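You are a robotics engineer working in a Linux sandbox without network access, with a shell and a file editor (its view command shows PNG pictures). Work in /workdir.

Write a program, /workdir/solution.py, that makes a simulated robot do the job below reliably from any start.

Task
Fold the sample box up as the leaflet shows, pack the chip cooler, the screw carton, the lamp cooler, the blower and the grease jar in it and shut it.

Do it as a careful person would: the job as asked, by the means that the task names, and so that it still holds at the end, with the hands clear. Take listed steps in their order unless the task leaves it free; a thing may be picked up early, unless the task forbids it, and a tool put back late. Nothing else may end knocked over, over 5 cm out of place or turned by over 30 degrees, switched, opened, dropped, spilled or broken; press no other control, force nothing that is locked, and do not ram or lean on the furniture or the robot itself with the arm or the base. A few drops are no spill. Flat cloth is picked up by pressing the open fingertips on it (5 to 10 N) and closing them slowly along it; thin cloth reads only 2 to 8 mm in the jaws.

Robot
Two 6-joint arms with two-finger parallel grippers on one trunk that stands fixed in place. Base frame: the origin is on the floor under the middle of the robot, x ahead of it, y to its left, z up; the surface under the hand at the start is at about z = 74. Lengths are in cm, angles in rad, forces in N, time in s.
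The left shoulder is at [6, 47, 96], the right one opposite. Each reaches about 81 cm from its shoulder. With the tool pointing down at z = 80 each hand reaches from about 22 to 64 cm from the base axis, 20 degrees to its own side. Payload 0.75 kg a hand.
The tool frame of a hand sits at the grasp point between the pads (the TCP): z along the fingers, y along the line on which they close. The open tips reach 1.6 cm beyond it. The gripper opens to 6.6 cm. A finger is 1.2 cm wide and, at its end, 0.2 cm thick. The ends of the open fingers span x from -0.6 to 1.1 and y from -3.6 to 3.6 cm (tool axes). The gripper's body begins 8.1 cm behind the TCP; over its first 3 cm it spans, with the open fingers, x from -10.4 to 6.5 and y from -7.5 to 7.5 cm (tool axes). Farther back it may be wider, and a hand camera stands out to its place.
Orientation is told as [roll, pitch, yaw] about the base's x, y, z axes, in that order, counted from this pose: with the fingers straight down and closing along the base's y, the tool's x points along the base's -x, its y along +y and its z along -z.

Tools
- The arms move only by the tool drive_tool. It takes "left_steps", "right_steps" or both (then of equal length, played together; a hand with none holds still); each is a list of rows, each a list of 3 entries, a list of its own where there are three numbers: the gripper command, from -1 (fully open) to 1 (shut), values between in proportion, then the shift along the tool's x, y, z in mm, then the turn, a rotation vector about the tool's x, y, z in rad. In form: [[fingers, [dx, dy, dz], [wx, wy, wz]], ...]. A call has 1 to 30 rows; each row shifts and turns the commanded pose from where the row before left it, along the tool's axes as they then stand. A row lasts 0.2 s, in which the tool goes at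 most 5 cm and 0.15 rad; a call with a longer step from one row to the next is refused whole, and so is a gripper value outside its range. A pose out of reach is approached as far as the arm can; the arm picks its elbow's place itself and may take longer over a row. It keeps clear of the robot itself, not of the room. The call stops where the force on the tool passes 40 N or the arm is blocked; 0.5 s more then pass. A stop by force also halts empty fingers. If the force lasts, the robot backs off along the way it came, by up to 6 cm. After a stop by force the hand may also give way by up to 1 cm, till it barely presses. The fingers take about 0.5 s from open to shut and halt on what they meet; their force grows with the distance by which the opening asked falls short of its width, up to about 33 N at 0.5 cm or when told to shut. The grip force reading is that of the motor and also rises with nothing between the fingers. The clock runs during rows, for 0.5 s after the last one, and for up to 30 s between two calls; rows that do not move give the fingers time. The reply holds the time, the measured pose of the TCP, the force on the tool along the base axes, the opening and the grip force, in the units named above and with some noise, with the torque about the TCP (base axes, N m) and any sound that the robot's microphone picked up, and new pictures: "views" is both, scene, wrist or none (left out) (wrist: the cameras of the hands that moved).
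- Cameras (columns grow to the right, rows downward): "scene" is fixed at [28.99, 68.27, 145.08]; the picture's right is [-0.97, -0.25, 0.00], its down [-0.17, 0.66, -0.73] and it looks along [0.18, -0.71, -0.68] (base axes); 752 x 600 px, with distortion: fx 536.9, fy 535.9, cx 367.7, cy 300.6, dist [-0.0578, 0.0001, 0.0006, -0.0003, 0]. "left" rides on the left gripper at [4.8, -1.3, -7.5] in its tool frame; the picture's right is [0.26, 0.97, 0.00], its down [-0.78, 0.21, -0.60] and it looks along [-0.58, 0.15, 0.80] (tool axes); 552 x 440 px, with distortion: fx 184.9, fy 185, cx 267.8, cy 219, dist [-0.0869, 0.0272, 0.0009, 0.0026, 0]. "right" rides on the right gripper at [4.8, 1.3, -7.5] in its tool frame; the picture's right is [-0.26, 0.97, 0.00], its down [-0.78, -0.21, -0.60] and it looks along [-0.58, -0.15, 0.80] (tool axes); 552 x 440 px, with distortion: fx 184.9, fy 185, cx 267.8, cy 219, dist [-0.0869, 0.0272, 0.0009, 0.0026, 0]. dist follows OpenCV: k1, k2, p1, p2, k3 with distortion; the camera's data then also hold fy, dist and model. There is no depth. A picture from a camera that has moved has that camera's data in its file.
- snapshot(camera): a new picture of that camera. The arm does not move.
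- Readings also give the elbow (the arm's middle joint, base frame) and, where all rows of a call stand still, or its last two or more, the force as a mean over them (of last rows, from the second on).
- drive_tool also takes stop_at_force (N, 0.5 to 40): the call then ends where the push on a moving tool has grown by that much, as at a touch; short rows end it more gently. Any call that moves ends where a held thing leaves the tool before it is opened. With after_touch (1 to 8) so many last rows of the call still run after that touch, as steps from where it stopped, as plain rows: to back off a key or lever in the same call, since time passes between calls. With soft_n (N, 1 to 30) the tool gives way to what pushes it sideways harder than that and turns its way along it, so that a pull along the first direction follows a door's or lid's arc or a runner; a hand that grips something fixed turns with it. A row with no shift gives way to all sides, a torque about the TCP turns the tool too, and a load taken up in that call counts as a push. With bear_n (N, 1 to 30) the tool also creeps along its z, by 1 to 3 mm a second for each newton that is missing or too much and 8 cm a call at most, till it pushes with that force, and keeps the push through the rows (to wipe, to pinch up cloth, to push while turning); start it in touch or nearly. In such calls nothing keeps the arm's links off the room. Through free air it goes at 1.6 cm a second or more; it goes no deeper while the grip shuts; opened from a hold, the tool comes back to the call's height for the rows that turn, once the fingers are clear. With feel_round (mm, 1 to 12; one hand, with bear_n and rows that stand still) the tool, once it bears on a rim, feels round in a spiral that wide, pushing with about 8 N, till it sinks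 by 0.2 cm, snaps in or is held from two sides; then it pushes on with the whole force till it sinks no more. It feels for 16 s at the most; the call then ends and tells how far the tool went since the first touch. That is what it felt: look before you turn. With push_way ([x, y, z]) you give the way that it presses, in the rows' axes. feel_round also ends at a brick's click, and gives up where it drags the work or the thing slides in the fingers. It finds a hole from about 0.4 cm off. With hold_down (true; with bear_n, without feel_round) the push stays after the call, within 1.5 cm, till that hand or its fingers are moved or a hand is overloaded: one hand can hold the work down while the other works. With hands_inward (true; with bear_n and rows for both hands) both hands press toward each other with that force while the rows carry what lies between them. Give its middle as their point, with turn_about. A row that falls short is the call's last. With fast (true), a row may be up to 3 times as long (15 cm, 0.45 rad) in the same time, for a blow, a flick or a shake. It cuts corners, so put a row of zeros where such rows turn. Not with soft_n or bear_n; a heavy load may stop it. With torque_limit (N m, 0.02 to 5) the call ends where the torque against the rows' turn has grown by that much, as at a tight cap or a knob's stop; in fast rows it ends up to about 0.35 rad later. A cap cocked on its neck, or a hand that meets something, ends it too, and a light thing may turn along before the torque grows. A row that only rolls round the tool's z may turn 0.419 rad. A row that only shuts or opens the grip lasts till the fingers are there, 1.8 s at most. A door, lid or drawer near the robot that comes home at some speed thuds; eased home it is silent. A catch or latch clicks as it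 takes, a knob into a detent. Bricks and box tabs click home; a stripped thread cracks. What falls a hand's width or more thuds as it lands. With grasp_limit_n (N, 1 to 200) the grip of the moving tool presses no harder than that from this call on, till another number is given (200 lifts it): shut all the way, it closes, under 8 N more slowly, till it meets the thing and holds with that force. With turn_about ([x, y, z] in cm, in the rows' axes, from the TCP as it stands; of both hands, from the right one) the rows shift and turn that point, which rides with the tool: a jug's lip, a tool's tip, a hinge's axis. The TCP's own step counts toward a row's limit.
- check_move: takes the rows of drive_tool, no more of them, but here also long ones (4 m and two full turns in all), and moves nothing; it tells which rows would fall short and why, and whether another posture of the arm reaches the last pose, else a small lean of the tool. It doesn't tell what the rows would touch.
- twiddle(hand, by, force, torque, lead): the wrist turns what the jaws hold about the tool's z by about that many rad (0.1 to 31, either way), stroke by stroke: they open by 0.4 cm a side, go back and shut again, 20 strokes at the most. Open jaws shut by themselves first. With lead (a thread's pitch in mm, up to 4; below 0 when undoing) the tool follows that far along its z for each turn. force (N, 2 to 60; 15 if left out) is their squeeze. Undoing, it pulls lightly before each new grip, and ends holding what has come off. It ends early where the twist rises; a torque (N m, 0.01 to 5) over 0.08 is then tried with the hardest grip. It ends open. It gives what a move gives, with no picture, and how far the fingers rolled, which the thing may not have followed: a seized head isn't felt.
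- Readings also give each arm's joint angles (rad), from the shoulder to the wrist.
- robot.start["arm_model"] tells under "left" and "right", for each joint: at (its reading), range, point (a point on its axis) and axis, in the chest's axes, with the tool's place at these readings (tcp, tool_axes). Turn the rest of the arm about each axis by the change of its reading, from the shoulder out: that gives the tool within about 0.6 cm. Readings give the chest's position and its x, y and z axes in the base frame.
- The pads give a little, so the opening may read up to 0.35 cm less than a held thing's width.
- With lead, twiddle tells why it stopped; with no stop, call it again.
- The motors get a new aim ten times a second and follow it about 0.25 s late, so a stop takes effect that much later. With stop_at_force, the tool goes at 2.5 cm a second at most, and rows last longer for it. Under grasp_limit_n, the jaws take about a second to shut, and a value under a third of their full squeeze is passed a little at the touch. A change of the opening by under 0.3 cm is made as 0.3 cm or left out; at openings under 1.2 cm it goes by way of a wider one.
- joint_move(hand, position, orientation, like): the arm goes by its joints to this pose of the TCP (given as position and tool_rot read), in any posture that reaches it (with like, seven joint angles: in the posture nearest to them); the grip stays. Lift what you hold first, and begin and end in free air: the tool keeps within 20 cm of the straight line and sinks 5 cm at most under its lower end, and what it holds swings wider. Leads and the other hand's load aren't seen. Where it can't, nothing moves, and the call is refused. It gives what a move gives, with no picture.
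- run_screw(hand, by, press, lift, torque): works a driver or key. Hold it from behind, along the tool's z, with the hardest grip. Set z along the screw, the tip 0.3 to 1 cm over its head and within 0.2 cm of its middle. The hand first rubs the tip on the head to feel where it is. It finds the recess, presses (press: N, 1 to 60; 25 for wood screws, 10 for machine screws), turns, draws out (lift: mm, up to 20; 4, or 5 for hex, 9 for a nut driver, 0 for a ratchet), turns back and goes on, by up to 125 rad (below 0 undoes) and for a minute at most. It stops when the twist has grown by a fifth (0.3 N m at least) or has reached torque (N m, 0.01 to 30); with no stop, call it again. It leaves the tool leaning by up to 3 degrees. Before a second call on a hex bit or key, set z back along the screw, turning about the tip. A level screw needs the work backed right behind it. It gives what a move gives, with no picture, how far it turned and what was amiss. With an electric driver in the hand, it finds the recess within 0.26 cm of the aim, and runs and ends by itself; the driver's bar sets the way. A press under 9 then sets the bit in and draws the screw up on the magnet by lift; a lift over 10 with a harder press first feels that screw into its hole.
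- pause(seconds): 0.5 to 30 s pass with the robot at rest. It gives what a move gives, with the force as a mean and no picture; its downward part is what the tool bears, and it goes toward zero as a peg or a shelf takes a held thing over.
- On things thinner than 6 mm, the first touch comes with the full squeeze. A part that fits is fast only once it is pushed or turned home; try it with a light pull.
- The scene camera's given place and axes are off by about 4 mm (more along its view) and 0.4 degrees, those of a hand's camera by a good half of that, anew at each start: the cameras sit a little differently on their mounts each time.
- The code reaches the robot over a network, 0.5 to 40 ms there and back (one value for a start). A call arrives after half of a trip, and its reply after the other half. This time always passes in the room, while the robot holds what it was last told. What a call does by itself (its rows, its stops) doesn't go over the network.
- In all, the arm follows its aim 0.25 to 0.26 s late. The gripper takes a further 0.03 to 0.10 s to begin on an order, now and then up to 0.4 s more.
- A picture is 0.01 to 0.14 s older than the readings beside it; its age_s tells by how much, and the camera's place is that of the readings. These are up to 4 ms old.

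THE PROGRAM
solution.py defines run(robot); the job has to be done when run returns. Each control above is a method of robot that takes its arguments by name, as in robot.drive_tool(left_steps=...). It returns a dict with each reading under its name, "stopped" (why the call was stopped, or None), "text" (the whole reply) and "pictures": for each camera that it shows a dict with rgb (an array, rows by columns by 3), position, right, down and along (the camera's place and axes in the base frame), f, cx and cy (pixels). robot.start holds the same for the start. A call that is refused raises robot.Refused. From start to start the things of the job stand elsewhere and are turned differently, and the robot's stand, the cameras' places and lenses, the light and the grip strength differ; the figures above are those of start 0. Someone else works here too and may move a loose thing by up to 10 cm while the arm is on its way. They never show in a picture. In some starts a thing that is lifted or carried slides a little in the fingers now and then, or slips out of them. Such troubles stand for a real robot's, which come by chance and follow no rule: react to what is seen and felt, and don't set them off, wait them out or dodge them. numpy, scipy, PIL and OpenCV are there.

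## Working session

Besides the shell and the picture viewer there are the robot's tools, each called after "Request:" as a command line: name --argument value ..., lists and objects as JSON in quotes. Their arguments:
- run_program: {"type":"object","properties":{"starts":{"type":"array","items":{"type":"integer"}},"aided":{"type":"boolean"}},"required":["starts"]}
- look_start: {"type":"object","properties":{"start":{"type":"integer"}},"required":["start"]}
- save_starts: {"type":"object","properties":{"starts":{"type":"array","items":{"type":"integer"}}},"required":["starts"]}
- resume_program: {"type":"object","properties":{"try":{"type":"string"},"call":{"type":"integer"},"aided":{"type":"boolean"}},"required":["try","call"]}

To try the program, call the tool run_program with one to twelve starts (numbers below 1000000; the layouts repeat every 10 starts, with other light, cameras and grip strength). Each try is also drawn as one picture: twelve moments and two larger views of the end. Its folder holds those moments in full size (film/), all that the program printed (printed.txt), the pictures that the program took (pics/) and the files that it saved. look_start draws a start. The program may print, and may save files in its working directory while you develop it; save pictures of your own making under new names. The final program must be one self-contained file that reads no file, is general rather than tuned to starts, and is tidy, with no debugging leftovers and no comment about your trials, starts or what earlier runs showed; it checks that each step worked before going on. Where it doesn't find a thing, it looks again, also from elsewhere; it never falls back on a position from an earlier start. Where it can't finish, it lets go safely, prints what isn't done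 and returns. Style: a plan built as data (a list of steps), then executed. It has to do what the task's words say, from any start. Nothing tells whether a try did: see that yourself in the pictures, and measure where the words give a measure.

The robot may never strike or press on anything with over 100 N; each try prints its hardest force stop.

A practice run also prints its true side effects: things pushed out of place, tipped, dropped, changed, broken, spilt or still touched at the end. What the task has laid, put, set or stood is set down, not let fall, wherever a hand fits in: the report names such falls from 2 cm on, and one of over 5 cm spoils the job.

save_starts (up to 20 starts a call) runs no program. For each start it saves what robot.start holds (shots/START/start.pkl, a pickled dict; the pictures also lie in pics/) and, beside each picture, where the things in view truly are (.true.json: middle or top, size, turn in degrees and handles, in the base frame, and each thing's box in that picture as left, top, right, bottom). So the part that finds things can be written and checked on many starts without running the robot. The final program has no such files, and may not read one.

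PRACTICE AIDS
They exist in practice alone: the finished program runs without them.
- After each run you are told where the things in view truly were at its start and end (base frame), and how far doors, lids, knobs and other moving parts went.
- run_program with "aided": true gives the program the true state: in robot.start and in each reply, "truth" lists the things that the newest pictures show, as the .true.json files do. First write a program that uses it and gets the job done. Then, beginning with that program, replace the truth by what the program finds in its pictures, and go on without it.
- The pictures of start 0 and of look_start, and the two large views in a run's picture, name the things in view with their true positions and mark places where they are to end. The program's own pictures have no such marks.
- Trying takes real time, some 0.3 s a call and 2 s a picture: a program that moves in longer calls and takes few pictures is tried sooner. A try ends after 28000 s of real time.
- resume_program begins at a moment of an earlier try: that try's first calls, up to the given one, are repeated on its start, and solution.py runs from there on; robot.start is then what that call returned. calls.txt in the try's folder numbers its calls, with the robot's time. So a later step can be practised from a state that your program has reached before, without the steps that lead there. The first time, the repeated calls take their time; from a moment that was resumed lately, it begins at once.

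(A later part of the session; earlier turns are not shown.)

Request:
run_program --starts '[400,401,402,403,404,405,406,407,408,409]' --aided true

```text
start 400: the program ran to its end; ended at 516 s after 245 calls; force stops 0; side effects: none; picture: runs/129_start400/film.png
truly, at the start (base frame, cm): sample box middle [41.3, 3.5, 74.1], turned 4.0 degrees; chip cooler middle [34.8, -24.4, 75.2], turned -83.0 degrees; sample box inside top [41.3, 3.7, 74.3], turned 4.0 degrees; screw carton middle [39.9, -33.1, 75.1], turned -101.0 degrees; lamp cooler middle [47.6, -24.3, 75.2], turned -84.0 degrees; blower middle [55.8, -20.5, 75.0], turned -103.0 degrees; grease jar middle [53.2, -37.1, 75.4], turned -64.0 degrees; sample box left side middle [28.6, 2.6, 74.1], turned to 0.0 degrees (shut 90.0, open 0.0); sample box left back ear middle [27.9, 13.8, 74.1], turned to 0.0 degrees (shut 90.0, open 0.0); sample box left front ear middle [29.4, -8.6, 74.1], turned to -0.0 degrees (shut 90.0, open 0.0); sample box back wall middle [40.6, 14.7, 74.1], turned to -0.0 degrees (shut 90.0, open 0.0); sample box front wall middle [42.1, -7.7, 74.1], turned to -0.0 degrees (shut 90.0, open 0.0); sample box wall top middle [42.3, -10.6, 74.1], turned to -0.0 degrees (shut 90.0, open 0.0); sample box left lid wing middle [28.2, 24.9, 74.1], turned to 0.0 degrees (shut 90.0, open 0.0); sample box inner wall middle [42.5, -13.4, 74.1], turned to -0.0 degrees (shut 90.0, open 0.0); sample box lid middle [39.8, 25.4, 74.1], turned to 0.0 degrees (shut 90.0, open 0.0)
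truly, at the end (base frame, cm): sample box middle [35.3, 3.2, 74.2], turned 24.0 degrees; chip cooler middle [34.8, -24.4, 75.2], turned -83.0 degrees; sample box inside top [35.3, 3.3, 74.3], turned 24.0 degrees; screw carton middle [39.9, -33.1, 75.1], turned -101.0 degrees; lamp cooler middle [47.6, -24.3, 75.2], turned -84.0 degrees; blower middle [55.8, -20.5, 75.0], turned -103.0 degrees; grease jar middle [53.2, -37.1, 75.4], turned -64.0 degrees; sample box lid flap middle [22.4, 32.6, 74.2], turned to 0.0 degrees (shut 90.0, open 0.0); sample box right lid wing middle [37.1, 28.2, 74.2], turned to 0.0 degrees (shut 90.0, open 0.0); sample box lid middle [26.6, 23.2, 74.1], turned to 0.0 degrees (shut 90.0, open 0.0); sample box right back ear middle [42.5, 18.5, 74.2], turned to 0.0 degrees (shut 90.0, open 0.0); sample box back wall middle [30.8, 13.4, 74.2], turned to -0.0 degrees (shut 90.0, open 0.0); sample box left lid wing middle [15.7, 18.9, 74.1], turned to -0.0 degrees (shut 90.0, open 0.0); sample box left front ear middle [28.2, -12.2, 74.2], turned to 0.0 degrees (shut 90.0, open 0.0); sample box inner wall middle [42.1, -12.4, 74.2], turned to 0.0 degrees (shut 90.0, open 0.0); sample box wall top middle [41.0, -9.8, 74.2], turned to -0.0 degrees (shut 90.0, open 0.0)
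truly, parts that move: sample box left side turns from 90 (shut) to 0 (open) degrees: 0 at the start, 0 to 0 on the way, -0 at the end; sample box left back ear turns from 90 (shut) to 0 (open) degrees: 0 at the start, 0 to 0 on the way, -0 at the end; sample box left front ear turns from 90 (shut) to 0 (open) degrees: -0 at the start, -0 to -0 on the way, 0 at the end; sample box back wall turns from 90 (shut) to 0 (open) degrees: -0 at the start, -0 to -0 on the way, -0 at the end; sample box front wall turns from 90 (shut) to 0 (open) degrees: -0 at the start, -0 to -0 on the way, 0 at the end; sample box wall top turns from 90 (shut) to 0 (open) degrees: -0 at the start, -0 to -0 on the way, -0 at the end; sample box left lid wing turns from 90 (shut) to 0 (open) degrees: 0 at the start, 0 to 0 on the way, -0 at the end; sample box inner wall turns from 90 (shut) to 0 (open) degrees: -0 at the start, -0 to -0 on the way, 0 at the end
blank now at [35.   3.  23.5] for [41.3  3.  24. ] after 7
FAILED 4 a hand was stopped on its way

start 401: the program ran to its end; ended at 523 s after 267 calls; force stops 2, the hardest at 40 N; side effects: none; picture: runs/129_start401/film.png
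truly, at the start (base frame, cm): sample box middle [42.0, 3.9, 74.1], turned 13.0 degrees; chip cooler middle [36.5, -21.9, 75.2], turned -65.0 degrees; sample box inside top [42.0, 4.0, 74.3], turned 13.0 degrees; screw carton middle [42.6, -34.2, 75.1], turned -107.0 degrees; lamp cooler middle [46.3, -25.4, 75.2], turned -98.0 degrees; blower middle [60.3, -19.6, 75.0], turned -125.0 degrees; grease jar middle [57.0, -35.9, 75.4], turned -105.0 degrees; sample box left side middle [29.6, 1.0, 74.1], turned to 0.0 degrees (shut 90.0, open 0.0); sample box left front ear middle [32.1, -9.9, 74.1], turned to -0.0 degrees (shut 90.0, open 0.0); sample box left back ear middle [27.1, 11.9, 74.1], turned to 0.0 degrees (shut 90.0, open 0.0); sample box front wall middle [44.5, -7.1, 74.1], turned to -0.0 degrees (shut 90.0, open 0.0); sample box wall top middle [45.2, -9.9, 74.1], turned to -0.0 degrees (shut 90.0, open 0.0); sample box back wall middle [39.5, 14.8, 74.1], turned to -0.0 degrees (shut 90.0, open 0.0); sample box inner wall middle [45.8, -12.6, 74.1], turned to -0.0 degrees (shut 90.0, open 0.0); sample box left lid wing middle [25.6, 23.0, 74.1], turned to 0.0 degrees (shut 90.0, open 0.0); sample box right side middle [54.4, 6.7, 74.1], turned to 0.0 degrees (shut 90.0, open 0.0)
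truly, at the end (base frame, cm): sample box middle [36.6, 3.8, 74.2], turned 24.0 degrees; chip cooler middle [36.5, -21.9, 75.2], turned -65.0 degrees; sample box inside top [36.6, 3.9, 74.3], turned 24.0 degrees; screw carton middle [42.6, -34.2, 75.1], turned -107.0 degrees; lamp cooler middle [46.3, -25.4, 75.2], turned -98.0 degrees; blower middle [60.3, -19.6, 75.0], turned -125.0 degrees; grease jar middle [57.0, -35.9, 75.4], turned -105.0 degrees; sample box lid flap middle [23.6, 33.2, 74.2], turned to 0.0 degrees (shut 90.0, open 0.0); sample box right lid wing middle [38.3, 28.8, 74.2], turned to 0.0 degrees (shut 90.0, open 0.0); sample box lid middle [27.7, 23.8, 74.1], turned to 0.0 degrees (shut 90.0, open 0.0); sample box right back ear middle [43.7, 19.1, 74.2], turned to 0.0 degrees (shut 90.0, open 0.0); sample box left lid wing middle [16.9, 19.4, 74.2], turned to -0.0 degrees (shut 90.0, open 0.0); sample box back wall middle [32.1, 14.0, 74.2], turned to -0.0 degrees (shut 90.0, open 0.0); sample box left front ear middle [29.6, -11.7, 74.2], turned to 0.0 degrees (shut 90.0, open 0.0); sample box inner wall middle [43.5, -11.7, 74.2], turned to 0.0 degrees (shut 90.0, open 0.0); sample box wall top middle [42.3, -9.1, 74.2], turned to -0.0 degrees (shut 90.0, open 0.0)
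truly, parts that move: sample box left side turns from 90 (shut) to 0 (open) degrees: 0 at the start, 0 to 0 on the way, -0 at the end; sample box left front ear turns from 90 (shut) to 0 (open) degrees: -0 at the start, -0 to -0 on the way, 0 at the end; sample box left back ear turns from 90 (shut) to 0 (open) degrees: 0 at the start, 0 to 0 on the way, -0 at the end; sample box front wall turns from 90 (shut) to 0 (open) degrees: -0 at the start, -0 to 0.1 on the way, 0.1 at the end; sample box wall top turns from 90 (shut) to 0 (open) degrees: -0 at the start, -0 to -0 on the way, -0 at the end; sample box back wall turns from 90 (shut) to 0 (open) degrees: -0 at the start, -0 to -0 on the way, -0 at the end; sample box inner wall turns from 90 (shut) to 0 (open) degrees: -0 at the start, -0 to -0 on the way, 0 at the end; sample box left lid wing turns from 90 (shut) to 0 (open) degrees: 0 at the start, 0 to 0 on the way, -0 at the end
blank now at [36.4  3.6 24.8] for [44.5  7.  26. ] after 7
FAILED 4 a hand was stopped on its way

start 402: the program ran to its end; ended at 437 s after 234 calls; force stops 0; side effects: none; picture: runs/129_start402/film.png
truly, at the start (base frame, cm): sample box middle [45.5, 3.9, 74.1], turned 0.0 degrees; chip cooler middle [34.9, -27.6, 75.2], turned -71.0 degrees; sample box inside top [45.5, 4.0, 74.3], turned 0.0 degrees; screw carton middle [46.1, -31.2, 75.1], turned -122.0 degrees; lamp cooler middle [48.9, -22.2, 75.2], turned -76.0 degrees; blower middle [59.6, -18.5, 75.0], turned -126.0 degrees; grease jar middle [57.7, -33.8, 75.4], turned -109.0 degrees; sample box left side middle [32.8, 3.9, 74.1], turned to 0.0 degrees (shut 90.0, open 0.0); sample box left back ear middle [32.9, 15.1, 74.1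], turned to 0.0 degrees (shut 90.0, open 0.0); sample box left front ear middle [32.8, -7.4, 74.1], turned to -0.0 degrees (shut 90.0, open 0.0); sample box back wall middle [45.6, 15.1, 74.1], turned to -0.0 degrees (shut 90.0, open 0.0); sample box front wall middle [45.5, -7.4, 74.1], turned to -0.0 degrees (shut 90.0, open 0.0); sample box wall top middle [45.5, -10.3, 74.1], turned to -0.0 degrees (shut 90.0, open 0.0); sample box inner wall middle [45.5, -13.1, 74.1], turned to -0.0 degrees (shut 90.0, open 0.0); sample box left lid wing middle [33.9, 26.1, 74.1], turned to 0.0 degrees (shut 90.0, open 0.0); sample box right side middle [58.2, 3.8, 74.1], turned to 0.0 degrees (shut 90.0, open 0.0)
truly, at the end (base frame, cm): sample box middle [38.8, 21.5, 74.2], turned 3.0 degrees; chip cooler middle [34.9, -27.6, 75.2], turned -71.0 degrees; sample box inside top [38.8, 21.7, 74.3], turned 3.0 degrees; screw carton middle [46.1, -31.2, 75.1], turned -122.0 degrees; lamp cooler middle [48.9, -22.2, 75.2], turned -76.0 degrees; blower middle [59.6, -18.5, 75.0], turned -126.0 degrees; grease jar middle [57.7, -33.8, 75.4], turned -109.0 degrees; sample box left side middle [28.4, 21.0, 76.7], turned to 83.9 degrees (shut 90.0, open 0.0); sample box left back ear middle [27.7, 32.2, 76.7], turned to -1.0 degrees (shut 90.0, open 0.0); sample box left front ear middle [28.9, 9.8, 76.7], turned to -0.9 degrees (shut 90.0, open 0.0); sample box back wall middle [38.2, 32.7, 74.2], turned to -0.1 degrees (shut 90.0, open 0.0); sample box front wall middle [39.4, 10.3, 74.2], turned to 0.9 degrees (shut 90.0, open 0.0); sample box wall top middle [39.5, 7.4, 74.2], turned to 0.1 degrees (shut 90.0, open 0.0); sample box left lid wing middle [25.9, 43.2, 74.1], turned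 to -0.0 degrees (shut 90.0, open 0.0); sample box inner wall middle [39.6, 4.6, 74.3], turned to 0.0 degrees (shut 90.0, open 0.0); sample box lid middle [37.6, 43.4, 74.2], turned to 0.1 degrees (shut 90.0, open 0.0)
truly, parts that move: sample box left side turns from 90 (shut) to 0 (open) degrees: 0 at the start, 0 to 140.9 on the way, 83.9 at the end; sample box left back ear turns from 90 (shut) to 0 (open) degrees: 0 at the start, -10.2 to 0.1 on the way, -1 at the end; sample box left front ear turns from 90 (shut) to 0 (open) degrees: -0 at the start, -10 to 0.1 on the way, -0.9 at the end; sample box back wall turns from 90 (shut) to 0 (open) degrees: -0 at the start, -1.8 to 8.7 on the way, -0.1 at the end; sample box front wall turns from 90 (shut) to 0 (open) degrees: -0 at the start, -0 to 3.4 on the way, 0.9 at the end; sample box wall top turns from 90 (shut) to 0 (open) degrees: -0 at the start, -0.1 to 0.1 on the way, 0.1 at the end; sample box inner wall turns from 90 (shut) to 0 (open) degrees: -0 at the start, -0.1 to -0 on the way, 0 at the end; sample box left lid wing turns from 90 (shut) to 0 (open) degrees: 0 at the start, 0 to 0 on the way, -0 at the end
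blank now at [49.   4.2 16.5] for [48.3  4.  17. ] after 2

start 403: the program ran to its end; ended at 536 s after 255 calls; force stops 1, the hardest at 40 N; side effects: none; picture: runs/129_start403/film.png
truly, at the start (base frame, cm): sample box middle [43.2, 5.6, 74.1], turned 6.0 degrees; chip cooler middle [33.5, -22.9, 75.2], turned -62.0 degrees; sample box inside top [43.2, 5.8, 74.3], turned 6.0 degrees; screw carton middle [35.7, -34.8, 75.1], turned -73.0 degrees; lamp cooler middle [47.2, -22.1, 75.2], turned -85.0 degrees; blower middle [55.6, -20.0, 75.0], turned -75.0 degrees; grease jar middle [54.6, -37.5, 75.4], turned -120.0 degrees; sample box left side middle [30.6, 4.4, 74.1], turned to 0.0 degrees (shut 90.0, open 0.0); sample box left front ear middle [31.7, -6.8, 74.1], turned to -0.0 degrees (shut 90.0, open 0.0); sample box left back ear middle [29.5, 15.5, 74.1], turned to 0.0 degrees (shut 90.0, open 0.0); sample box front wall middle [44.3, -5.6, 74.1], turned to -0.0 degrees (shut 90.0, open 0.0); sample box back wall middle [42.1, 16.8, 74.1], turned to -0.0 degrees (shut 90.0, open 0.0); sample box wall top middle [44.6, -8.5, 74.1], turned to -0.0 degrees (shut 90.0, open 0.0); sample box inner wall middle [44.9, -11.3, 74.1], turned to -0.0 degrees (shut 90.0, open 0.0); sample box right side middle [55.9, 6.8, 74.1], turned to 0.0 degrees (shut 90.0, open 0.0); sample box left lid wing middle [29.4, 26.6, 74.1], turned to 0.0 degrees (shut 90.0, open 0.0)
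truly, at the end (base frame, cm): sample box middle [34.5, 6.7, 74.2], turned 23.0 degrees; chip cooler middle [33.5, -22.9, 75.2], turned -62.0 degrees; sample box inside top [34.4, 6.9, 74.3], turned 23.0 degrees; screw carton middle [35.7, -34.8, 75.1], turned -73.0 degrees; lamp cooler middle [47.2, -22.1, 75.2], turned -85.0 degrees; blower middle [55.6, -20.0, 75.0], turned -75.0 degrees; grease jar middle [54.6, -37.5, 75.4], turned -120.0 degrees; sample box right lid wing middle [36.7, 31.7, 74.2], turned to 0.0 degrees (shut 90.0, open 0.0); sample box lid flap middle [22.1, 36.4, 74.2], turned to 0.0 degrees (shut 90.0, open 0.0); sample box lid middle [26.1, 26.9, 74.1], turned to 0.0 degrees (shut 90.0, open 0.0); sample box right back ear middle [41.9, 21.9, 74.2], turned to 0.0 degrees (shut 90.0, open 0.0); sample box back wall middle [30.2, 17.1, 74.2], turned to -0.0 degrees (shut 90.0, open 0.0); sample box left lid wing middle [15.2, 22.7, 74.1], turned to -0.0 degrees (shut 90.0, open 0.0); sample box left back ear middle [18.5, 12.1, 74.1], turned to -0.0 degrees (shut 90.0, open 0.0); sample box right side middle [46.2, 11.6, 74.2], turned to 0.0 degrees (shut 90.0, open 0.0); sample box left front ear middle [27.1, -8.6, 74.2], turned to 0.0 degrees (shut 90.0, open 0.0)
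truly, parts that move: sample box left side turns from 90 (shut) to 0 (open) degrees: 0 at the start, 0 to 0 on the way, -0 at the end; sample box left front ear turns from 90 (shut) to 0 (open) degrees: -0 at the start, -0 to -0 on the way, 0 at the end; sample box left back ear turns from 90 (shut) to 0 (open) degrees: 0 at the start, 0 to 0 on the way, -0 at the end; sample box front wall turns from 90 (shut) to 0 (open) degrees: -0 at the start, -0.1 to 0.1 on the way, 0 at the end; sample box back wall turns from 90 (shut) to 0 (open) degrees: -0 at the start, -0 to -0 on the way, -0 at the end; sample box wall top turns from 90 (shut) to 0 (open) degrees: -0 at the start, -0 to 0.1 on the way, -0 at the end; sample box inner wall turns from 90 (shut) to 0 (open) degrees: -0 at the start, -0 to 0.1 on the way, 0 at the end; sample box right side turns from 90 (shut) to 0 (open) degrees: 0 at the start, 0 to 0 on the way, 0 at the end
blank now at [34.9  7.  22.9] for [41.3  7.  22. ] after 7
FAILED 4 a hand was stopped on its way

start 404: the program ran to its end; ended at 536 s after 268 calls; force stops 2, the hardest at 40 N; side effects: none; picture: runs/129_start404/film.png
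truly, at the start (base frame, cm): sample box middle [41.3, 7.0, 74.1], turned -9.0 degrees; chip cooler middle [37.5, -23.6, 75.2], turned -95.0 degrees; sample box inside top [41.3, 7.2, 74.3], turned -9.0 degrees; screw carton middle [36.5, -35.3, 75.1], turned -85.0 degrees; lamp cooler middle [48.1, -20.3, 75.2], turned -67.0 degrees; blower middle [55.9, -26.2, 75.0], turned -68.0 degrees; grease jar middle [48.8, -33.4, 75.4], turned -93.0 degrees; sample box front wall middle [39.6, -4.1, 74.1], turned to -0.0 degrees (shut 90.0, open 0.0); sample box left side middle [28.7, 8.9, 74.1], turned to 0.0 degrees (shut 90.0, open 0.0); sample box left front ear middle [27.0, -2.2, 74.1], turned to -0.0 degrees (shut 90.0, open 0.0); sample box wall top middle [39.1, -7.0, 74.1], turned to -0.0 degrees (shut 90.0, open 0.0); sample box inner wall middle [38.7, -9.8, 74.1], turned to -0.0 degrees (shut 90.0, open 0.0); sample box back wall middle [43.0, 18.1, 74.1], turned to -0.0 degrees (shut 90.0, open 0.0); sample box left back ear middle [30.5, 20.0, 74.1], turned to 0.0 degrees (shut 90.0, open 0.0); sample box right side middle [53.9, 5.0, 74.1], turned to 0.0 degrees (shut 90.0, open 0.0); sample box right front ear middle [52.1, -6.1, 74.1], turned to -0.0 degrees (shut 90.0, open 0.0)
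truly, at the end (base frame, cm): sample box middle [34.7, 4.3, 74.2], turned 4.0 degrees; chip cooler middle [37.5, -23.6, 75.2], turned -95.0 degrees; sample box inside top [34.7, 4.5, 74.3], turned 4.0 degrees; screw carton middle [36.5, -35.3, 75.1], turned -85.0 degrees; lamp cooler middle [48.1, -20.3, 75.2], turned -67.0 degrees; blower middle [55.9, -26.2, 75.0], turned -68.0 degrees; grease jar middle [48.8, -33.4, 75.4], turned -93.0 degrees; sample box lid flap middle [32.3, 36.4, 74.2], turned to 0.0 degrees (shut 90.0, open 0.0); sample box lid middle [33.1, 26.2, 74.1], turned to 0.0 degrees (shut 90.0, open 0.0); sample box right lid wing middle [44.7, 27.4, 74.2], turned to 0.0 degrees (shut 90.0, open 0.0); sample box left lid wing middle [21.4, 25.6, 74.1], turned to 0.0 degrees (shut 90.0, open 0.0); sample box back wall middle [33.8, 15.5, 74.2], turned to -0.0 degrees (shut 90.0, open 0.0); sample box right back ear middle [46.5, 16.4, 74.2], turned to 0.0 degrees (shut 90.0, open 0.0); sample box inner wall middle [35.9, -12.6, 74.2], turned to 0.0 degrees (shut 90.0, open 0.0); sample box left back ear middle [21.2, 14.5, 74.1], turned to 0.0 degrees (shut 90.0, open 0.0); sample box wall top middle [35.7, -9.8, 74.2], turned to -0.0 degrees (shut 90.0, open 0.0)
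truly, parts that move: sample box front wall turns from 90 (shut) to 0 (open) degrees: -0 at the start, -0 to -0 on the way, 0 at the end; sample box left side turns from 90 (shut) to 0 (open) degrees: 0 at the start, 0 to 0 on the way, -0 at the end; sample box left front ear turns from 90 (shut) to 0 (open) degrees: -0 at the start, -0 to -0 on the way, 0 at the end; sample box wall top turns from 90 (shut) to 0 (open) degrees: -0 at the start, -0 to -0 on the way, -0 at the end; sample box inner wall turns from 90 (shut) to 0 (open) degrees: -0 at the start, -0 to -0 on the way, 0 at the end; sample box back wall turns from 90 (shut) to 0 (open) degrees: -0 at the start, -0 to -0 on the way, -0 at the end; sample box left back ear turns from 90 (shut) to 0 (open) degrees: 0 at the start, 0 to 0 on the way, 0 at the end; sample box right side turns from 90 (shut) to 0 (open) degrees: 0 at the start, 0 to 0 on the way, -0 at the end
blank now at [35.1  4.5  4.8] for [40.2  7.   0. ] after 7
FAILED 4 a hand was stopped on its way

start 405: the program ran to its end; ended at 711 s after 404 calls; force stops 1, the hardest at 40 N; side effects: none; picture: runs/129_start405/film.png
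truly, at the start (base frame, cm): sample box middle [44.3, 5.5, 74.1], turned -1.0 degrees; chip cooler middle [40.8, -25.3, 75.2], turned -91.0 degrees; sample box inside top [44.3, 5.7, 74.3], turned -1.0 degrees; screw carton middle [49.3, -33.8, 75.1], turned -88.0 degrees; lamp cooler middle [49.5, -19.9, 75.2], turned -71.0 degrees; blower middle [60.0, -19.5, 75.0], turned -92.0 degrees; grease jar middle [48.3, -26.9, 75.4], turned -87.0 degrees; sample box left side middle [31.6, 5.6, 74.1], turned to 0.0 degrees (shut 90.0, open 0.0); sample box left back ear middle [31.8, 16.8, 74.1], turned to 0.0 degrees (shut 90.0, open 0.0); sample box left front ear middle [31.5, -5.6, 74.1], turned to -0.0 degrees (shut 90.0, open 0.0); sample box back wall middle [44.5, 16.7, 74.1], turned to -0.0 degrees (shut 90.0, open 0.0); sample box front wall middle [44.2, -5.7, 74.1], turned to -0.0 degrees (shut 90.0, open 0.0); sample box wall top middle [44.2, -8.6, 74.1], turned to -0.0 degrees (shut 90.0, open 0.0); sample box inner wall middle [44.1, -11.5, 74.1], turned to -0.0 degrees (shut 90.0, open 0.0); sample box left lid wing middle [32.9, 27.9, 74.1], turned to 0.0 degrees (shut 90.0, open 0.0); sample box right side middle [57.0, 5.3, 74.1], turned to 0.0 degrees (shut 90.0, open 0.0)
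truly, at the end (base frame, cm): sample box middle [39.2, 8.1, 74.2], turned 29.0 degrees; chip cooler middle [40.8, -25.3, 75.2], turned -91.0 degrees; sample box inside top [39.1, 8.3, 74.3], turned 29.0 degrees; screw carton middle [49.3, -33.8, 75.1], turned -88.0 degrees; lamp cooler middle [49.5, -19.9, 75.2], turned -71.0 degrees; blower middle [60.0, -19.5, 75.0], turned -92.0 degrees; grease jar middle [48.3, -26.9, 75.4], turned -87.0 degrees; sample box left side middle [28.3, 2.0, 75.3], turned to 26.5 degrees (shut 90.0, open 0.0); sample box left front ear middle [33.8, -7.8, 75.3], turned to -0.7 degrees (shut 90.0, open 0.0); sample box left back ear middle [22.8, 11.8, 75.3], turned to -0.7 degrees (shut 90.0, open 0.0); sample box front wall middle [44.7, -1.7, 74.2], turned to 0.1 degrees (shut 90.0, open 0.0); sample box wall top middle [46.1, -4.2, 74.2], turned to -0.2 degrees (shut 90.0, open 0.0); sample box back wall middle [33.7, 17.9, 74.1], turned to -0.0 degrees (shut 90.0, open 0.0); sample box inner wall middle [47.5, -6.7, 74.2], turned to -0.1 degrees (shut 90.0, open 0.0); sample box left lid wing middle [18.1, 21.8, 74.1], turned to -0.3 degrees (shut 90.0, open 0.0); sample box right side middle [50.2, 14.4, 74.2], turned to 0.0 degrees (shut 90.0, open 0.0)
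truly, parts that move: sample box left side turns from 90 (shut) to 0 (open) degrees: 0 at the start, -0.1 to 57.8 on the way, 26.5 at the end; sample box left back ear turns from 90 (shut) to 0 (open) degrees: 0 at the start, -0.7 to 0 on the way, -0.7 at the end; sample box left front ear turns from 90 (shut) to 0 (open) degrees: -0 at the start, -0.7 to 0.1 on the way, -0.7 at the end; sample box back wall turns from 90 (shut) to 0 (open) degrees: -0 at the start, -0 to 1.5 on the way, -0 at the end; sample box front wall turns from 90 (shut) to 0 (open) degrees: -0 at the start, -0 to 1.5 on the way, 0.1 at the end; sample box wall top turns from 90 (shut) to 0 (open) degrees: -0 at the start, -0.2 to -0 on the way, -0.2 at the end; sample box inner wall turns from 90 (shut) to 0 (open) degrees: -0 at the start, -0.1 to -0 on the way, -0.1 at the end; sample box left lid wing turns from 90 (shut) to 0 (open) degrees: 0 at the start, -0.3 to 0 on the way, -0.3 at the end
blank now at [37.4  6.6 24.8] for [47.5  6.3 23. ] after 7
FAILED 4 a hand was stopped on its way

start 406: the program ran to its end; ended at 459 s after 223 calls; force stops 1, the hardest at 52 N; side effects: none; picture: runs/129_start406/film.png
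truly, at the start (base frame, cm): sample box middle [46.0, 6.7, 74.1], turned -11.0 degrees; chip cooler middle [38.1, -25.0, 75.2], turned -96.0 degrees; sample box inside top [46.1, 6.9, 74.3], turned -11.0 degrees; screw carton middle [50.5, -34.7, 75.1], turned -117.0 degrees; lamp cooler middle [48.2, -24.3, 75.2], turned -84.0 degrees; blower middle [61.3, -17.0, 75.0], turned -97.0 degrees; grease jar middle [57.6, -36.2, 75.4], turned -120.0 degrees; sample box left front ear middle [31.4, -1.8, 74.1], turned to -0.0 degrees (shut 90.0, open 0.0); sample box left side middle [33.6, 9.2, 74.1], turned to 0.0 degrees (shut 90.0, open 0.0); sample box inner wall middle [42.7, -9.9, 74.1], turned to -0.0 degrees (shut 90.0, open 0.0); sample box front wall middle [43.8, -4.3, 74.1], turned to -0.0 degrees (shut 90.0, open 0.0); sample box wall top middle [43.3, -7.1, 74.1], turned to -0.0 degrees (shut 90.0, open 0.0); sample box left back ear middle [35.8, 20.2, 74.1], turned to 0.0 degrees (shut 90.0, open 0.0); sample box right front ear middle [56.3, -6.8, 74.1], turned to -0.0 degrees (shut 90.0, open 0.0); sample box back wall middle [48.3, 17.7, 74.1], turned to -0.0 degrees (shut 90.0, open 0.0); sample box right side middle [58.5, 4.2, 74.1], turned to 0.0 degrees (shut 90.0, open 0.0)
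truly, at the end (base frame, cm): sample box middle [38.8, 21.6, 74.2], turned 3.0 degrees; chip cooler middle [38.1, -25.0, 75.2], turned -96.0 degrees; sample box inside top [38.8, 21.8, 74.3], turned 3.0 degrees; screw carton middle [50.5, -34.7, 75.1], turned -117.0 degrees; lamp cooler middle [48.2, -24.3, 75.2], turned -84.0 degrees; blower middle [61.3, -17.0, 75.0], turned -97.0 degrees; grease jar middle [57.6, -36.2, 75.4], turned -120.0 degrees; sample box left side middle [28.4, 21.1, 76.7], turned to 83.1 degrees (shut 90.0, open 0.0); sample box left back ear middle [27.8, 32.2, 76.7], turned to -1.0 degrees (shut 90.0, open 0.0); sample box back wall middle [38.3, 32.8, 74.2], turned to -0.1 degrees (shut 90.0, open 0.0); sample box left front ear middle [28.9, 9.8, 76.7], turned to -1.0 degrees (shut 90.0, open 0.0); sample box left lid wing middle [26.0, 43.3, 74.2], turned to 0.0 degrees (shut 90.0, open 0.0); sample box front wall middle [39.4, 10.4, 74.2], turned to 0.5 degrees (shut 90.0, open 0.0); sample box lid middle [37.7, 43.5, 74.2], turned to 0.1 degrees (shut 90.0, open 0.0); sample box wall top middle [39.5, 7.5, 74.2], turned to -0.0 degrees (shut 90.0, open 0.0); sample box right side middle [51.2, 22.2, 75.3], turned to 27.3 degrees (shut 90.0, open 0.0)
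truly, parts that move: sample box left front ear turns from 90 (shut) to 0 (open) degrees: -0 at the start, -7.3 to -0 on the way, -1 at the end; sample box left side turns from 90 (shut) to 0 (open) degrees: 0 at the start, 0 to 139.6 on the way, 83.1 at the end; sample box inner wall turns from 90 (shut) to 0 (open) degrees: -0 at the start, -0 to -0 on the way, -0 at the end; sample box front wall turns from 90 (shut) to 0 (open) degrees: -0 at the start, -0 to 3.6 on the way, 0.5 at the end; sample box wall top turns from 90 (shut) to 0 (open) degrees: -0 at the start, -0 to -0 on the way, -0 at the end; sample box left back ear turns from 90 (shut) to 0 (open) degrees: 0 at the start, -7.5 to 0 on the way, -1 at the end; sample box right front ear turns from 90 (shut) to 0 (open) degrees: -0 at the start, -0 to 4.1 on the way, 1.3 at the end; sample box back wall turns from 90 (shut) to 0 (open) degrees: -0 at the start, -1.7 to 5.8 on the way, -0.1 at the end
blank now at [ 45.5   9.  -18.5] for [ 48.4   7.2 -25. ] after 7

start 407: the program ran to its end; ended at 468 s after 219 calls; force stops 1, the hardest at 40 N; side effects: none; picture: runs/129_start407/film.png
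truly, at the start (base frame, cm): sample box middle [47.7, 5.3, 74.1], turned -3.0 degrees; chip cooler middle [38.0, -20.7, 75.2], turned -107.0 degrees; sample box inside top [47.7, 5.5, 74.3], turned -3.0 degrees; screw carton middle [40.5, -32.7, 75.1], turned -101.0 degrees; lamp cooler middle [49.4, -21.7, 75.2], turned -74.0 degrees; blower middle [57.9, -20.9, 75.0], turned -125.0 degrees; grease jar middle [64.0, -30.4, 75.4], turned -112.0 degrees; sample box left side middle [35.0, 6.0, 74.1], turned to 0.0 degrees (shut 90.0, open 0.0); sample box left front ear middle [34.4, -5.2, 74.1], turned to -0.0 degrees (shut 90.0, open 0.0); sample box left back ear middle [35.6, 17.2, 74.1], turned to 0.0 degrees (shut 90.0, open 0.0); sample box inner wall middle [46.8, -11.6, 74.1], turned to -0.0 degrees (shut 90.0, open 0.0); sample box wall top middle [46.9, -8.8, 74.1], turned to -0.0 degrees (shut 90.0, open 0.0); sample box front wall middle [47.1, -5.9, 74.1], turned to -0.0 degrees (shut 90.0, open 0.0); sample box back wall middle [48.3, 16.5, 74.1], turned to -0.0 degrees (shut 90.0, open 0.0); sample box left lid wing middle [37.3, 28.2, 74.1], turned to 0.0 degrees (shut 90.0, open 0.0); sample box right front ear middle [59.8, -6.6, 74.1], turned to -0.0 degrees (shut 90.0, open 0.0)
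truly, at the end (base frame, cm): sample box middle [38.7, 21.6, 74.2], turned 3.0 degrees; chip cooler middle [38.0, -20.7, 75.2], turned -107.0 degrees; sample box inside top [38.7, 21.7, 74.3], turned 3.0 degrees; screw carton middle [40.5, -32.7, 75.1], turned -101.0 degrees; lamp cooler middle [49.4, -21.7, 75.2], turned -74.0 degrees; blower middle [57.9, -20.9, 75.0], turned -125.0 degrees; grease jar middle [64.0, -30.4, 75.4], turned -112.0 degrees; sample box left side middle [28.2, 21.1, 76.7], turned to 83.1 degrees (shut 90.0, open 0.0); sample box left front ear middle [28.7, 9.8, 76.7], turned to -1.1 degrees (shut 90.0, open 0.0); sample box left back ear middle [27.7, 32.2, 76.7], turned to -1.0 degrees (shut 90.0, open 0.0); sample box front wall middle [39.2, 10.3, 74.2], turned to 0.6 degrees (shut 90.0, open 0.0); sample box back wall middle [38.2, 32.8, 74.2], turned to -0.1 degrees (shut 90.0, open 0.0); sample box wall top middle [39.4, 7.5, 74.2], turned to 0.1 degrees (shut 90.0, open 0.0); sample box inner wall middle [39.5, 4.6, 74.2], turned to -0.0 degrees (shut 90.0, open 0.0); sample box left lid wing middle [26.0, 43.2, 74.2], turned to 0.0 degrees (shut 90.0, open 0.0); sample box right side middle [51.1, 22.1, 75.4], turned to 28.3 degrees (shut 90.0, open 0.0)
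truly, parts that move: sample box left side turns from 90 (shut) to 0 (open) degrees: 0 at the start, 0 to 139.6 on the way, 83.1 at the end; sample box left front ear turns from 90 (shut) to 0 (open) degrees: -0 at the start, -7.4 to 0.1 on the way, -1.1 at the end; sample box left back ear turns from 90 (shut) to 0 (open) degrees: 0 at the start, -7.6 to 0 on the way, -1 at the end; sample box inner wall turns from 90 (shut) to 0 (open) degrees: -0 at the start, -0 to -0 on the way, -0 at the end; sample box wall top turns from 90 (shut) to 0 (open) degrees: -0 at the start, -0 to 0.1 on the way, 0.1 at the end; sample box front wall turns from 90 (shut) to 0 (open) degrees: -0 at the start, -0 to 3.4 on the way, 0.6 at the end; sample box back wall turns from 90 (shut) to 0 (open) degrees: -0 at the start, -1.8 to 7.7 on the way, -0.1 at the end; sample box left lid wing turns from 90 (shut) to 0 (open) degrees: 0 at the start, 0 to 0 on the way, 0 at the end
blank now at [41.8  7.2 12.6] for [48.4  7.2 13. ] after 7

start 408: the program ran to its end; ended at 346 s after 164 calls; force stops 0; side effects: none; picture: runs/129_start408/film.png
truly, at the start (base frame, cm): sample box middle [43.1, 4.1, 74.1], turned -23.0 degrees; chip cooler middle [35.2, -19.4, 75.2], turned -79.0 degrees; sample box inside top [43.1, 4.2, 74.3], turned -23.0 degrees; screw carton middle [37.5, -32.5, 75.1], turned -84.0 degrees; lamp cooler middle [45.8, -23.9, 75.2], turned -129.0 degrees; blower middle [62.5, -19.5, 75.0], turned -63.0 degrees; grease jar middle [51.0, -33.5, 75.4], turned -76.0 degrees; sample box left front ear middle [27.0, -1.3, 74.1], turned to -0.0 degrees (shut 90.0, open 0.0); sample box left side middle [31.4, 9.0, 74.1], turned to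 0.0 degrees (shut 90.0, open 0.0); sample box front wall middle [38.7, -6.3, 74.1], turned to -0.0 degrees (shut 90.0, open 0.0); sample box wall top middle [37.6, -8.9, 74.1], turned to -0.0 degrees (shut 90.0, open 0.0); sample box inner wall middle [36.5, -11.5, 74.1], turned to -0.0 degrees (shut 90.0, open 0.0); sample box left back ear middle [35.7, 19.3, 74.1], turned to 0.0 degrees (shut 90.0, open 0.0); sample box back wall middle [47.5, 14.4, 74.1], turned to -0.0 degrees (shut 90.0, open 0.0); sample box right front ear middle [50.4, -11.2, 74.1], turned to -0.0 degrees (shut 90.0, open 0.0); sample box right side middle [54.8, -0.9, 74.1], turned to 0.0 degrees (shut 90.0, open 0.0)
truly, at the end (base frame, cm): sample box middle [39.5, 21.4, 74.2], turned 3.0 degrees; chip cooler middle [34.5, -20.6, 75.2], turned -84.0 degrees; sample box inside top [39.5, 21.6, 74.3], turned 3.0 degrees; screw carton middle [37.5, -32.5, 75.1], turned -84.0 degrees; lamp cooler middle [45.8, -23.9, 75.2], turned -129.0 degrees; blower middle [62.5, -19.5, 75.0], turned -63.0 degrees; grease jar middle [51.0, -33.5, 75.4], turned -76.0 degrees; sample box left side middle [29.1, 20.9, 76.7], turned to 83.8 degrees (shut 90.0, open 0.0); sample box left back ear middle [28.4, 32.0, 76.7], turned to -1.0 degrees (shut 90.0, open 0.0); sample box back wall middle [38.9, 32.6, 74.2], turned to -0.0 degrees (shut 90.0, open 0.0); sample box left front ear middle [29.6, 9.7, 76.7], turned to -1.0 degrees (shut 90.0, open 0.0); sample box left lid wing middle [26.7, 43.1, 74.1], turned to -0.0 degrees (shut 90.0, open 0.0); sample box front wall middle [40.1, 10.2, 74.2], turned to 0.6 degrees (shut 90.0, open 0.0); sample box lid middle [38.3, 43.3, 74.1], turned to 0.0 degrees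 (shut 90.0, open 0.0); sample box wall top middle [40.2, 7.3, 74.2], turned to 1.1 degrees (shut 90.0, open 0.0); sample box right side middle [51.9, 22.1, 75.4], turned to 28.8 degrees (shut 90.0, open 0.0)
truly, parts that move: sample box left front ear turns from 90 (shut) to 0 (open) degrees: -0 at the start, -9.8 to -0 on the way, -1 at the end; sample box left side turns from 90 (shut) to 0 (open) degrees: 0 at the start, 0 to 140.8 on the way, 83.8 at the end; sample box front wall turns from 90 (shut) to 0 (open) degrees: -0 at the start, -0 to 3.1 on the way, 0.6 at the end; sample box wall top turns from 90 (shut) to 0 (open) degrees: -0 at the start, -0 to 1.1 on the way, 1.1 at the end; sample box inner wall turns from 90 (shut) to 0 (open) degrees: -0 at the start, -0 to 1.3 on the way, 1.2 at the end; sample box left back ear turns from 90 (shut) to 0 (open) degrees: 0 at the start, -10.1 to 0 on the way, -1 at the end; sample box back wall turns from 90 (shut) to 0 (open) degrees: -0 at the start, -1.8 to 8.8 on the way, -0 at the end; sample box right front ear turns from 90 (shut) to 0 (open) degrees: -0 at the start, -0 to 3.8 on the way, 1.3 at the end
blank now at [ 41.2   1.4 -23.5] for [ 41.   2. -26.] after 1

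start 409: the program ran to its end; ended at 518 s after 248 calls; force stops 1, the hardest at 40 N; side effects: none; picture: runs/129_start409/film.png
truly, at the start (base frame, cm): sample box middle [42.6, 2.2, 74.1], turned -15.0 degrees; chip cooler middle [37.8, -20.7, 75.2], turned -95.0 degrees; sample box inside top [42.7, 2.4, 74.3], turned -15.0 degrees; screw carton middle [33.6, -32.4, 75.1], turned -96.0 degrees; lamp cooler middle [48.7, -23.3, 75.2], turned -96.0 degrees; blower middle [58.6, -18.1, 75.0], turned -102.0 degrees; grease jar middle [48.9, -35.5, 75.4], turned -87.0 degrees; sample box left front ear middle [27.4, -5.3, 74.1], turned to -0.0 degrees (shut 90.0, open 0.0); sample box left side middle [30.3, 5.5, 74.1], turned to 0.0 degrees (shut 90.0, open 0.0); sample box front wall middle [39.7, -8.6, 74.1], turned to -0.0 degrees (shut 90.0, open 0.0); sample box wall top middle [38.9, -11.4, 74.1], turned to -0.0 degrees (shut 90.0, open 0.0); sample box inner wall middle [38.2, -14.2, 74.1], turned to -0.0 degrees (shut 90.0, open 0.0); sample box left back ear middle [33.3, 16.3, 74.1], turned to 0.0 degrees (shut 90.0, open 0.0); sample box back wall middle [45.6, 13.0, 74.1], turned to -0.0 degrees (shut 90.0, open 0.0); sample box right front ear middle [52.0, -12.0, 74.1], turned to -0.0 degrees (shut 90.0, open 0.0); sample box right side middle [54.9, -1.1, 74.1], turned to 0.0 degrees (shut 90.0, open 0.0)
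truly, at the end (base frame, cm): sample box middle [34.2, 0.2, 74.2], turned -2.0 degrees; chip cooler middle [36.6, -22.5, 75.2], turned -79.0 degrees; sample box inside top [34.2, 0.4, 74.3], turned -2.0 degrees; screw carton middle [33.6, -32.4, 75.1], turned -96.0 degrees; lamp cooler middle [48.7, -23.3, 75.2], turned -96.0 degrees; blower middle [58.6, -18.1, 75.0], turned -102.0 degrees; grease jar middle [48.9, -35.5, 75.4], turned -87.0 degrees; sample box lid flap middle [35.5, 32.4, 74.2], turned to 0.0 degrees (shut 90.0, open 0.0); sample box lid middle [35.1, 22.1, 74.1], turned to 0.0 degrees (shut 90.0, open 0.0); sample box left lid wing middle [23.4, 22.9, 74.2], turned to 0.0 degrees (shut 90.0, open 0.0); sample box right lid wing middle [46.8, 22.0, 74.2], turned to 0.0 degrees (shut 90.0, open 0.0); sample box inner wall middle [33.6, -16.7, 74.2], turned to 0.0 degrees (shut 90.0, open 0.0); sample box wall top middle [33.7, -13.9, 74.2], turned to 0.0 degrees (shut 90.0, open 0.0); sample box front wall middle [33.8, -11.0, 74.2], turned to 0.0 degrees (shut 90.0, open 0.0); sample box back wall middle [34.7, 11.4, 74.2], turned to -0.0 degrees (shut 90.0, open 0.0); sample box left back ear middle [22.0, 11.9, 74.2], turned to 0.0 degrees (shut 90.0, open 0.0)
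truly, parts that move: sample box left front ear turns from 90 (shut) to 0 (open) degrees: -0 at the start, -0 to -0 on the way, -0 at the end; sample box left side turns from 90 (shut) to 0 (open) degrees: 0 at the start, 0 to 0 on the way, -0 at the end; sample box front wall turns from 90 (shut) to 0 (open) degrees: -0 at the start, -0 to -0 on the way, 0 at the end; sample box wall top turns from 90 (shut) to 0 (open) degrees: -0 at the start, -0 to -0 on the way, 0 at the end; sample box inner wall turns from 90 (shut) to 0 (open) degrees: -0 at the start, -0 to -0 on the way, 0 at the end; sample box left back ear turns from 90 (shut) to 0 (open) degrees: 0 at the start, 0 to 0 on the way, 0 at the end; sample box back wall turns from 90 (shut) to 0 (open) degrees: -0 at the start, -0 to -0 on the way, -0 at the end; sample box right front ear turns from 90 (shut) to 0 (open) degrees: -0 at the start, -0 to -0 on the way, 0 at the end
blank now at [34.1  0.1 -2. ] for [40.5  1.5 -5. ] after 7
FAILED 4 a hand was stopped on its way
```

```bash
cp /tmp/final_v1.py /workdir/solution.py; md5sum /workdir/solution.py; cd /workdir/runs; for d in 129_start40*; do echo "--- $d $(grep 'blank now' $d/printed.txt)"; echo "stops in staging: $(sed -n '1,/== 1 /p' $d/notes.txt | grep -c ' STOP ')  after: $(sed -n '/== 1 /,$p' $d/notes.txt | grep -c '^[0-9]* STOP ')"; sed -n '/== 3 /,$p' $d/notes.txt | grep -E ' draw | stance |SETBACK|ODD|^[0-9]+ STOP' | cut -c1-150 | head -6; done
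```

```text
21fab256509f268f9226e0d1b16332ed  /workdir/solution.py
--- 129_start400 blank now at [35.   3.  23.5] for [41.3  3.  24. ] after 7
stops in staging: 0  after: 0
344 stance (3, -1) 19.5
358 ODD drive_tool {'left hand out of reach, approached as far as the arm can': "row 1 (row 1: the arm would meet the robot's body; short by 2.0 cm an
360 SETBACK a hand was stopped on its way
389 stance (4.5, -1) 19.6
389 ODD drive_tool {'left hand out of reach, approached as far as the arm can': "row 18 (row 18: the arm would meet the robot's body; short by 0.7 cm 
406 ODD drive_tool {'left hand out of reach, approached as far as the arm can': "row 1 (row 1: the arm would meet the robot's body; short by 2.6 cm an
--- 129_start401 blank now at [36.4  3.6 24.8] for [44.5  7.  26. ] after 7
stops in staging: 2  after: 0
354 stance (3, -1) 19.5
368 ODD drive_tool {'left hand out of reach, approached as far as the arm can': "row 2 (row 2: the arm would meet the robot's body; short by 1.1 cm an
370 SETBACK a hand was stopped on its way
398 stance (4.5, -1) 19.6
414 ODD drive_tool {'left hand out of reach, approached as far as the arm can': "row 1 (row 1: the arm would meet the robot's body; short by 1.3 cm an
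416 SETBACK a hand was stopped on its way
--- 129_start402 blank now at [49.   4.2 16.5] for [48.3  4.  17. ] after 2
stops in staging: 0  after: 0
239 draw right (9.75, -17.5) -1.9 73.6
258 draw right (9.75, -17.5) -5.6 72.0
276 stance (3, -1) 2.0
305 stance (1.5, -1) 2.1
323 stance (3, -1) 2.0
341 stance (1.5, -1) 2.1
--- 129_start403 blank now at [34.9  7.  22.9] for [41.3  7.  22. ] after 7
stops in staging: 1  after: 0
364 stance (3, -1) 19.6
378 ODD drive_tool {'left hand out of reach, approached as far as the arm can': "row 1 (row 1: the arm would meet the robot's body; short by 2.1 cm an
380 SETBACK a hand was stopped on its way
408 stance (4.5, -1) 19.6
408 ODD drive_tool {'left hand out of reach, approached as far as the arm can': "row 17 (row 17: the arm would meet the robot's body; short by 1.1 cm 
425 ODD drive_tool {'left hand out of reach, approached as far as the arm can': "row 1 (row 1: the arm would meet the robot's body; short by 2.7 cm an
--- 129_start404 blank now at [35.1  4.5  4.8] for [40.2  7.   0. ] after 7
stops in staging: 2  after: 0
360 stance (3, -1) 19.5
360 ODD drive_tool {'left hand out of reach, approached as far as the arm can': "row 17 (row 17: the arm would meet the robot's body; short by 1.1 cm 
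374 ODD drive_tool {'left hand out of reach, approached as far as the arm can': "row 1 (row 1: the arm would meet the robot's body; short by 2.5 cm an
376 SETBACK a hand was stopped on its way
404 stance (1.5, -1) 19.5
404 ODD drive_tool {'left hand out of reach, approached as far as the arm can': "row 17 (row 17: the arm would meet the robot's body; short by 0.7 cm 
--- 129_start405 blank now at [37.4  6.6 24.8] for [47.5  6.3 23. ] after 7
stops in staging: 1  after: 0
357 stance (-3, -1) 11.4
388 stance (-1.5, -1) 10.3
414 stance (-3, -1) 10.5
433 stance (-1.5, -1) 10.6
452 stance (-3, -1) 10.7
470 stance (-1.5, -1) 10.6
--- 129_start406 blank now at [ 45.5   9.  -18.5] for [ 48.4   7.2 -25. ] after 7
stops in staging: 1  after: 0
351 stance (3, -1) 2.1
382 stance (4.5, -1) 2.1
--- 129_start407 blank now at [41.8  7.2 12.6] for [48.4  7.2 13. ] after 7
stops in staging: 1  after: 0
377 stance (0, -1) 2.8
--- 129_start408 blank now at [ 41.2   1.4 -23.5] for [ 41.   2. -26.] after 1
stops in staging: 0  after: 0
231 stance (3, -1) 2.1
266 stance (4.5, -1) 2.1
--- 129_start409 blank now at [34.1  0.1 -2. ] for [40.5  1.5 -5. ] after 7
stops in staging: 1  after: 0
352 stance (3, -1) 19.8
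365 ODD drive_tool {'left hand out of reach, approached as far as the arm can': "row 1 (row 1: the arm would meet the robot's body; short by 2.0 cm an
367 SETBACK a hand was stopped on its way
395 stance (4.5, -1) 19.7
411 ODD drive_tool {'left hand out of reach, approached as far as the arm can': "row 1 (row 1: the arm would meet the robot's body; short by 1.9 cm an
413 SETBACK a hand was stopped on its way
```

```bash
cd /workdir/dev; diff -rq /tmp/dev_bak_v1 . ; diff /tmp/dev_bak_v1/fold.py fold.py; diff /tmp/dev_bak_v1/hold.py hold.py; diff /tmp/dev_bak_v1/room.py room.py; diff /tmp/dev_bak_v1/plan.py plan.py; cat parts.txt
```

```text
Files /tmp/dev_bak_v1/exp.py and ./exp.py differ
Files /tmp/dev_bak_v1/fold.py and ./fold.py differ
Files /tmp/dev_bak_v1/hold.py and ./hold.py differ
Files /tmp/dev_bak_v1/plan.py and ./plan.py differ
Files /tmp/dev_bak_v1/room.py and ./room.py differ
0a1,4
> PIN, PIN_REACH = (HX + 1.4, -7.0, FLOOR), 70.5
> FAR_EDGES = [(9.75, -17.5), (15.08, -11), (15.27, -6), (15.27, -1)]
> 
> 
14a19,42
>     def draw_blank(s):
>         """While the flat blank lies too far off for the right hand to pin it, a fingertip draws it in by a far edge."""
>         def stroke(edge, R):
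>             return [tip_pose(R, p) for p in xf(s.box.pose, [[edge[0] + beyond, edge[1], -FLOOR] for beyond in (1.6, -2.0)])]
> 
>         def cost(way):
>             arm, poses = way[0], stroke(*way[1:])
>             return effort(arm, poses, s.things(NAMES)) + stretch(arm, poses[0]) + 3 * (1 + poses[0][2, 2]) + 0.4 * way[1][1] + \
>                 short_of(LEAFLET_X - xf(poses[0], TIP)[0], 2, 0.5) + short_of(finger_gap(poses[0], 0, s.things(NAMES)), 1.5, 0.5)
>         for attempt in range(6):
>             if np.linalg.norm((xf(s.box.pose, PIN) - s.right.chain.S)[:2]) < PIN_REACH:
>                 return
>             arm, *way = min(((arm, edge, R) for arm in (s.left, s.right) for edge in FAR_EDGES
>                              for R in s.slants(arm, xf(s.box.pose, [*edge, 0]), (20, 30, 40), (-15, 15))), key=cost)
>             note('draw', arm.hand, way[0], round(cost((arm, *way)), 1), round(np.linalg.norm((xf(s.box.pose, PIN) - s.right.chain.S)[:2]), 1))
>             s.press(arm, stroke(*way)[0], 5)
>             s.rig.move({arm: stroke(*way)[1]}, speed=0.6, rest=1)
>             where(s, arm, 'drawn')
>             s.unhold(arm)
>             s.box.state[:3] -= *1.5 * s.box.pose[:2, 0], 3
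>             s.look(arm, slid=2.0)
>             s.park(arm)
>         raise Failed('the flat box could not be drawn within reach')
> 
19c47
<         spot = xf(s.box.pose, [HX + 1.4, -7.0, FLOOR])
---
>         spot = xf(s.box.pose, PIN)
33c33
<             return strain(arm, T, things) + short_of(body_gap(T, arm.side, swept), 6, 1.5) + short_of(finger_gap(T, 0, things), 1.2, 0.7) + \
---
>             return strain(arm, T, things) + stretch(arm, T) + short_of(body_gap(T, arm.side, swept), 6, 1.5) + short_of(finger_gap(T, 0, things), 1.2, 0.7) + \
65a66,70
> def stretch(arm, T):
>     """Grows fast where the shoulder has too little travel left to press with."""
>     return short_of(1.13, arm.joints(T, None)[0][1], 0.02)
> 
> 
28a29
>     Step('bring the flat box within reach', Job.draw_blank),
base kin cam model arm see track goods room job hold fold walls lid pack shut plan
```

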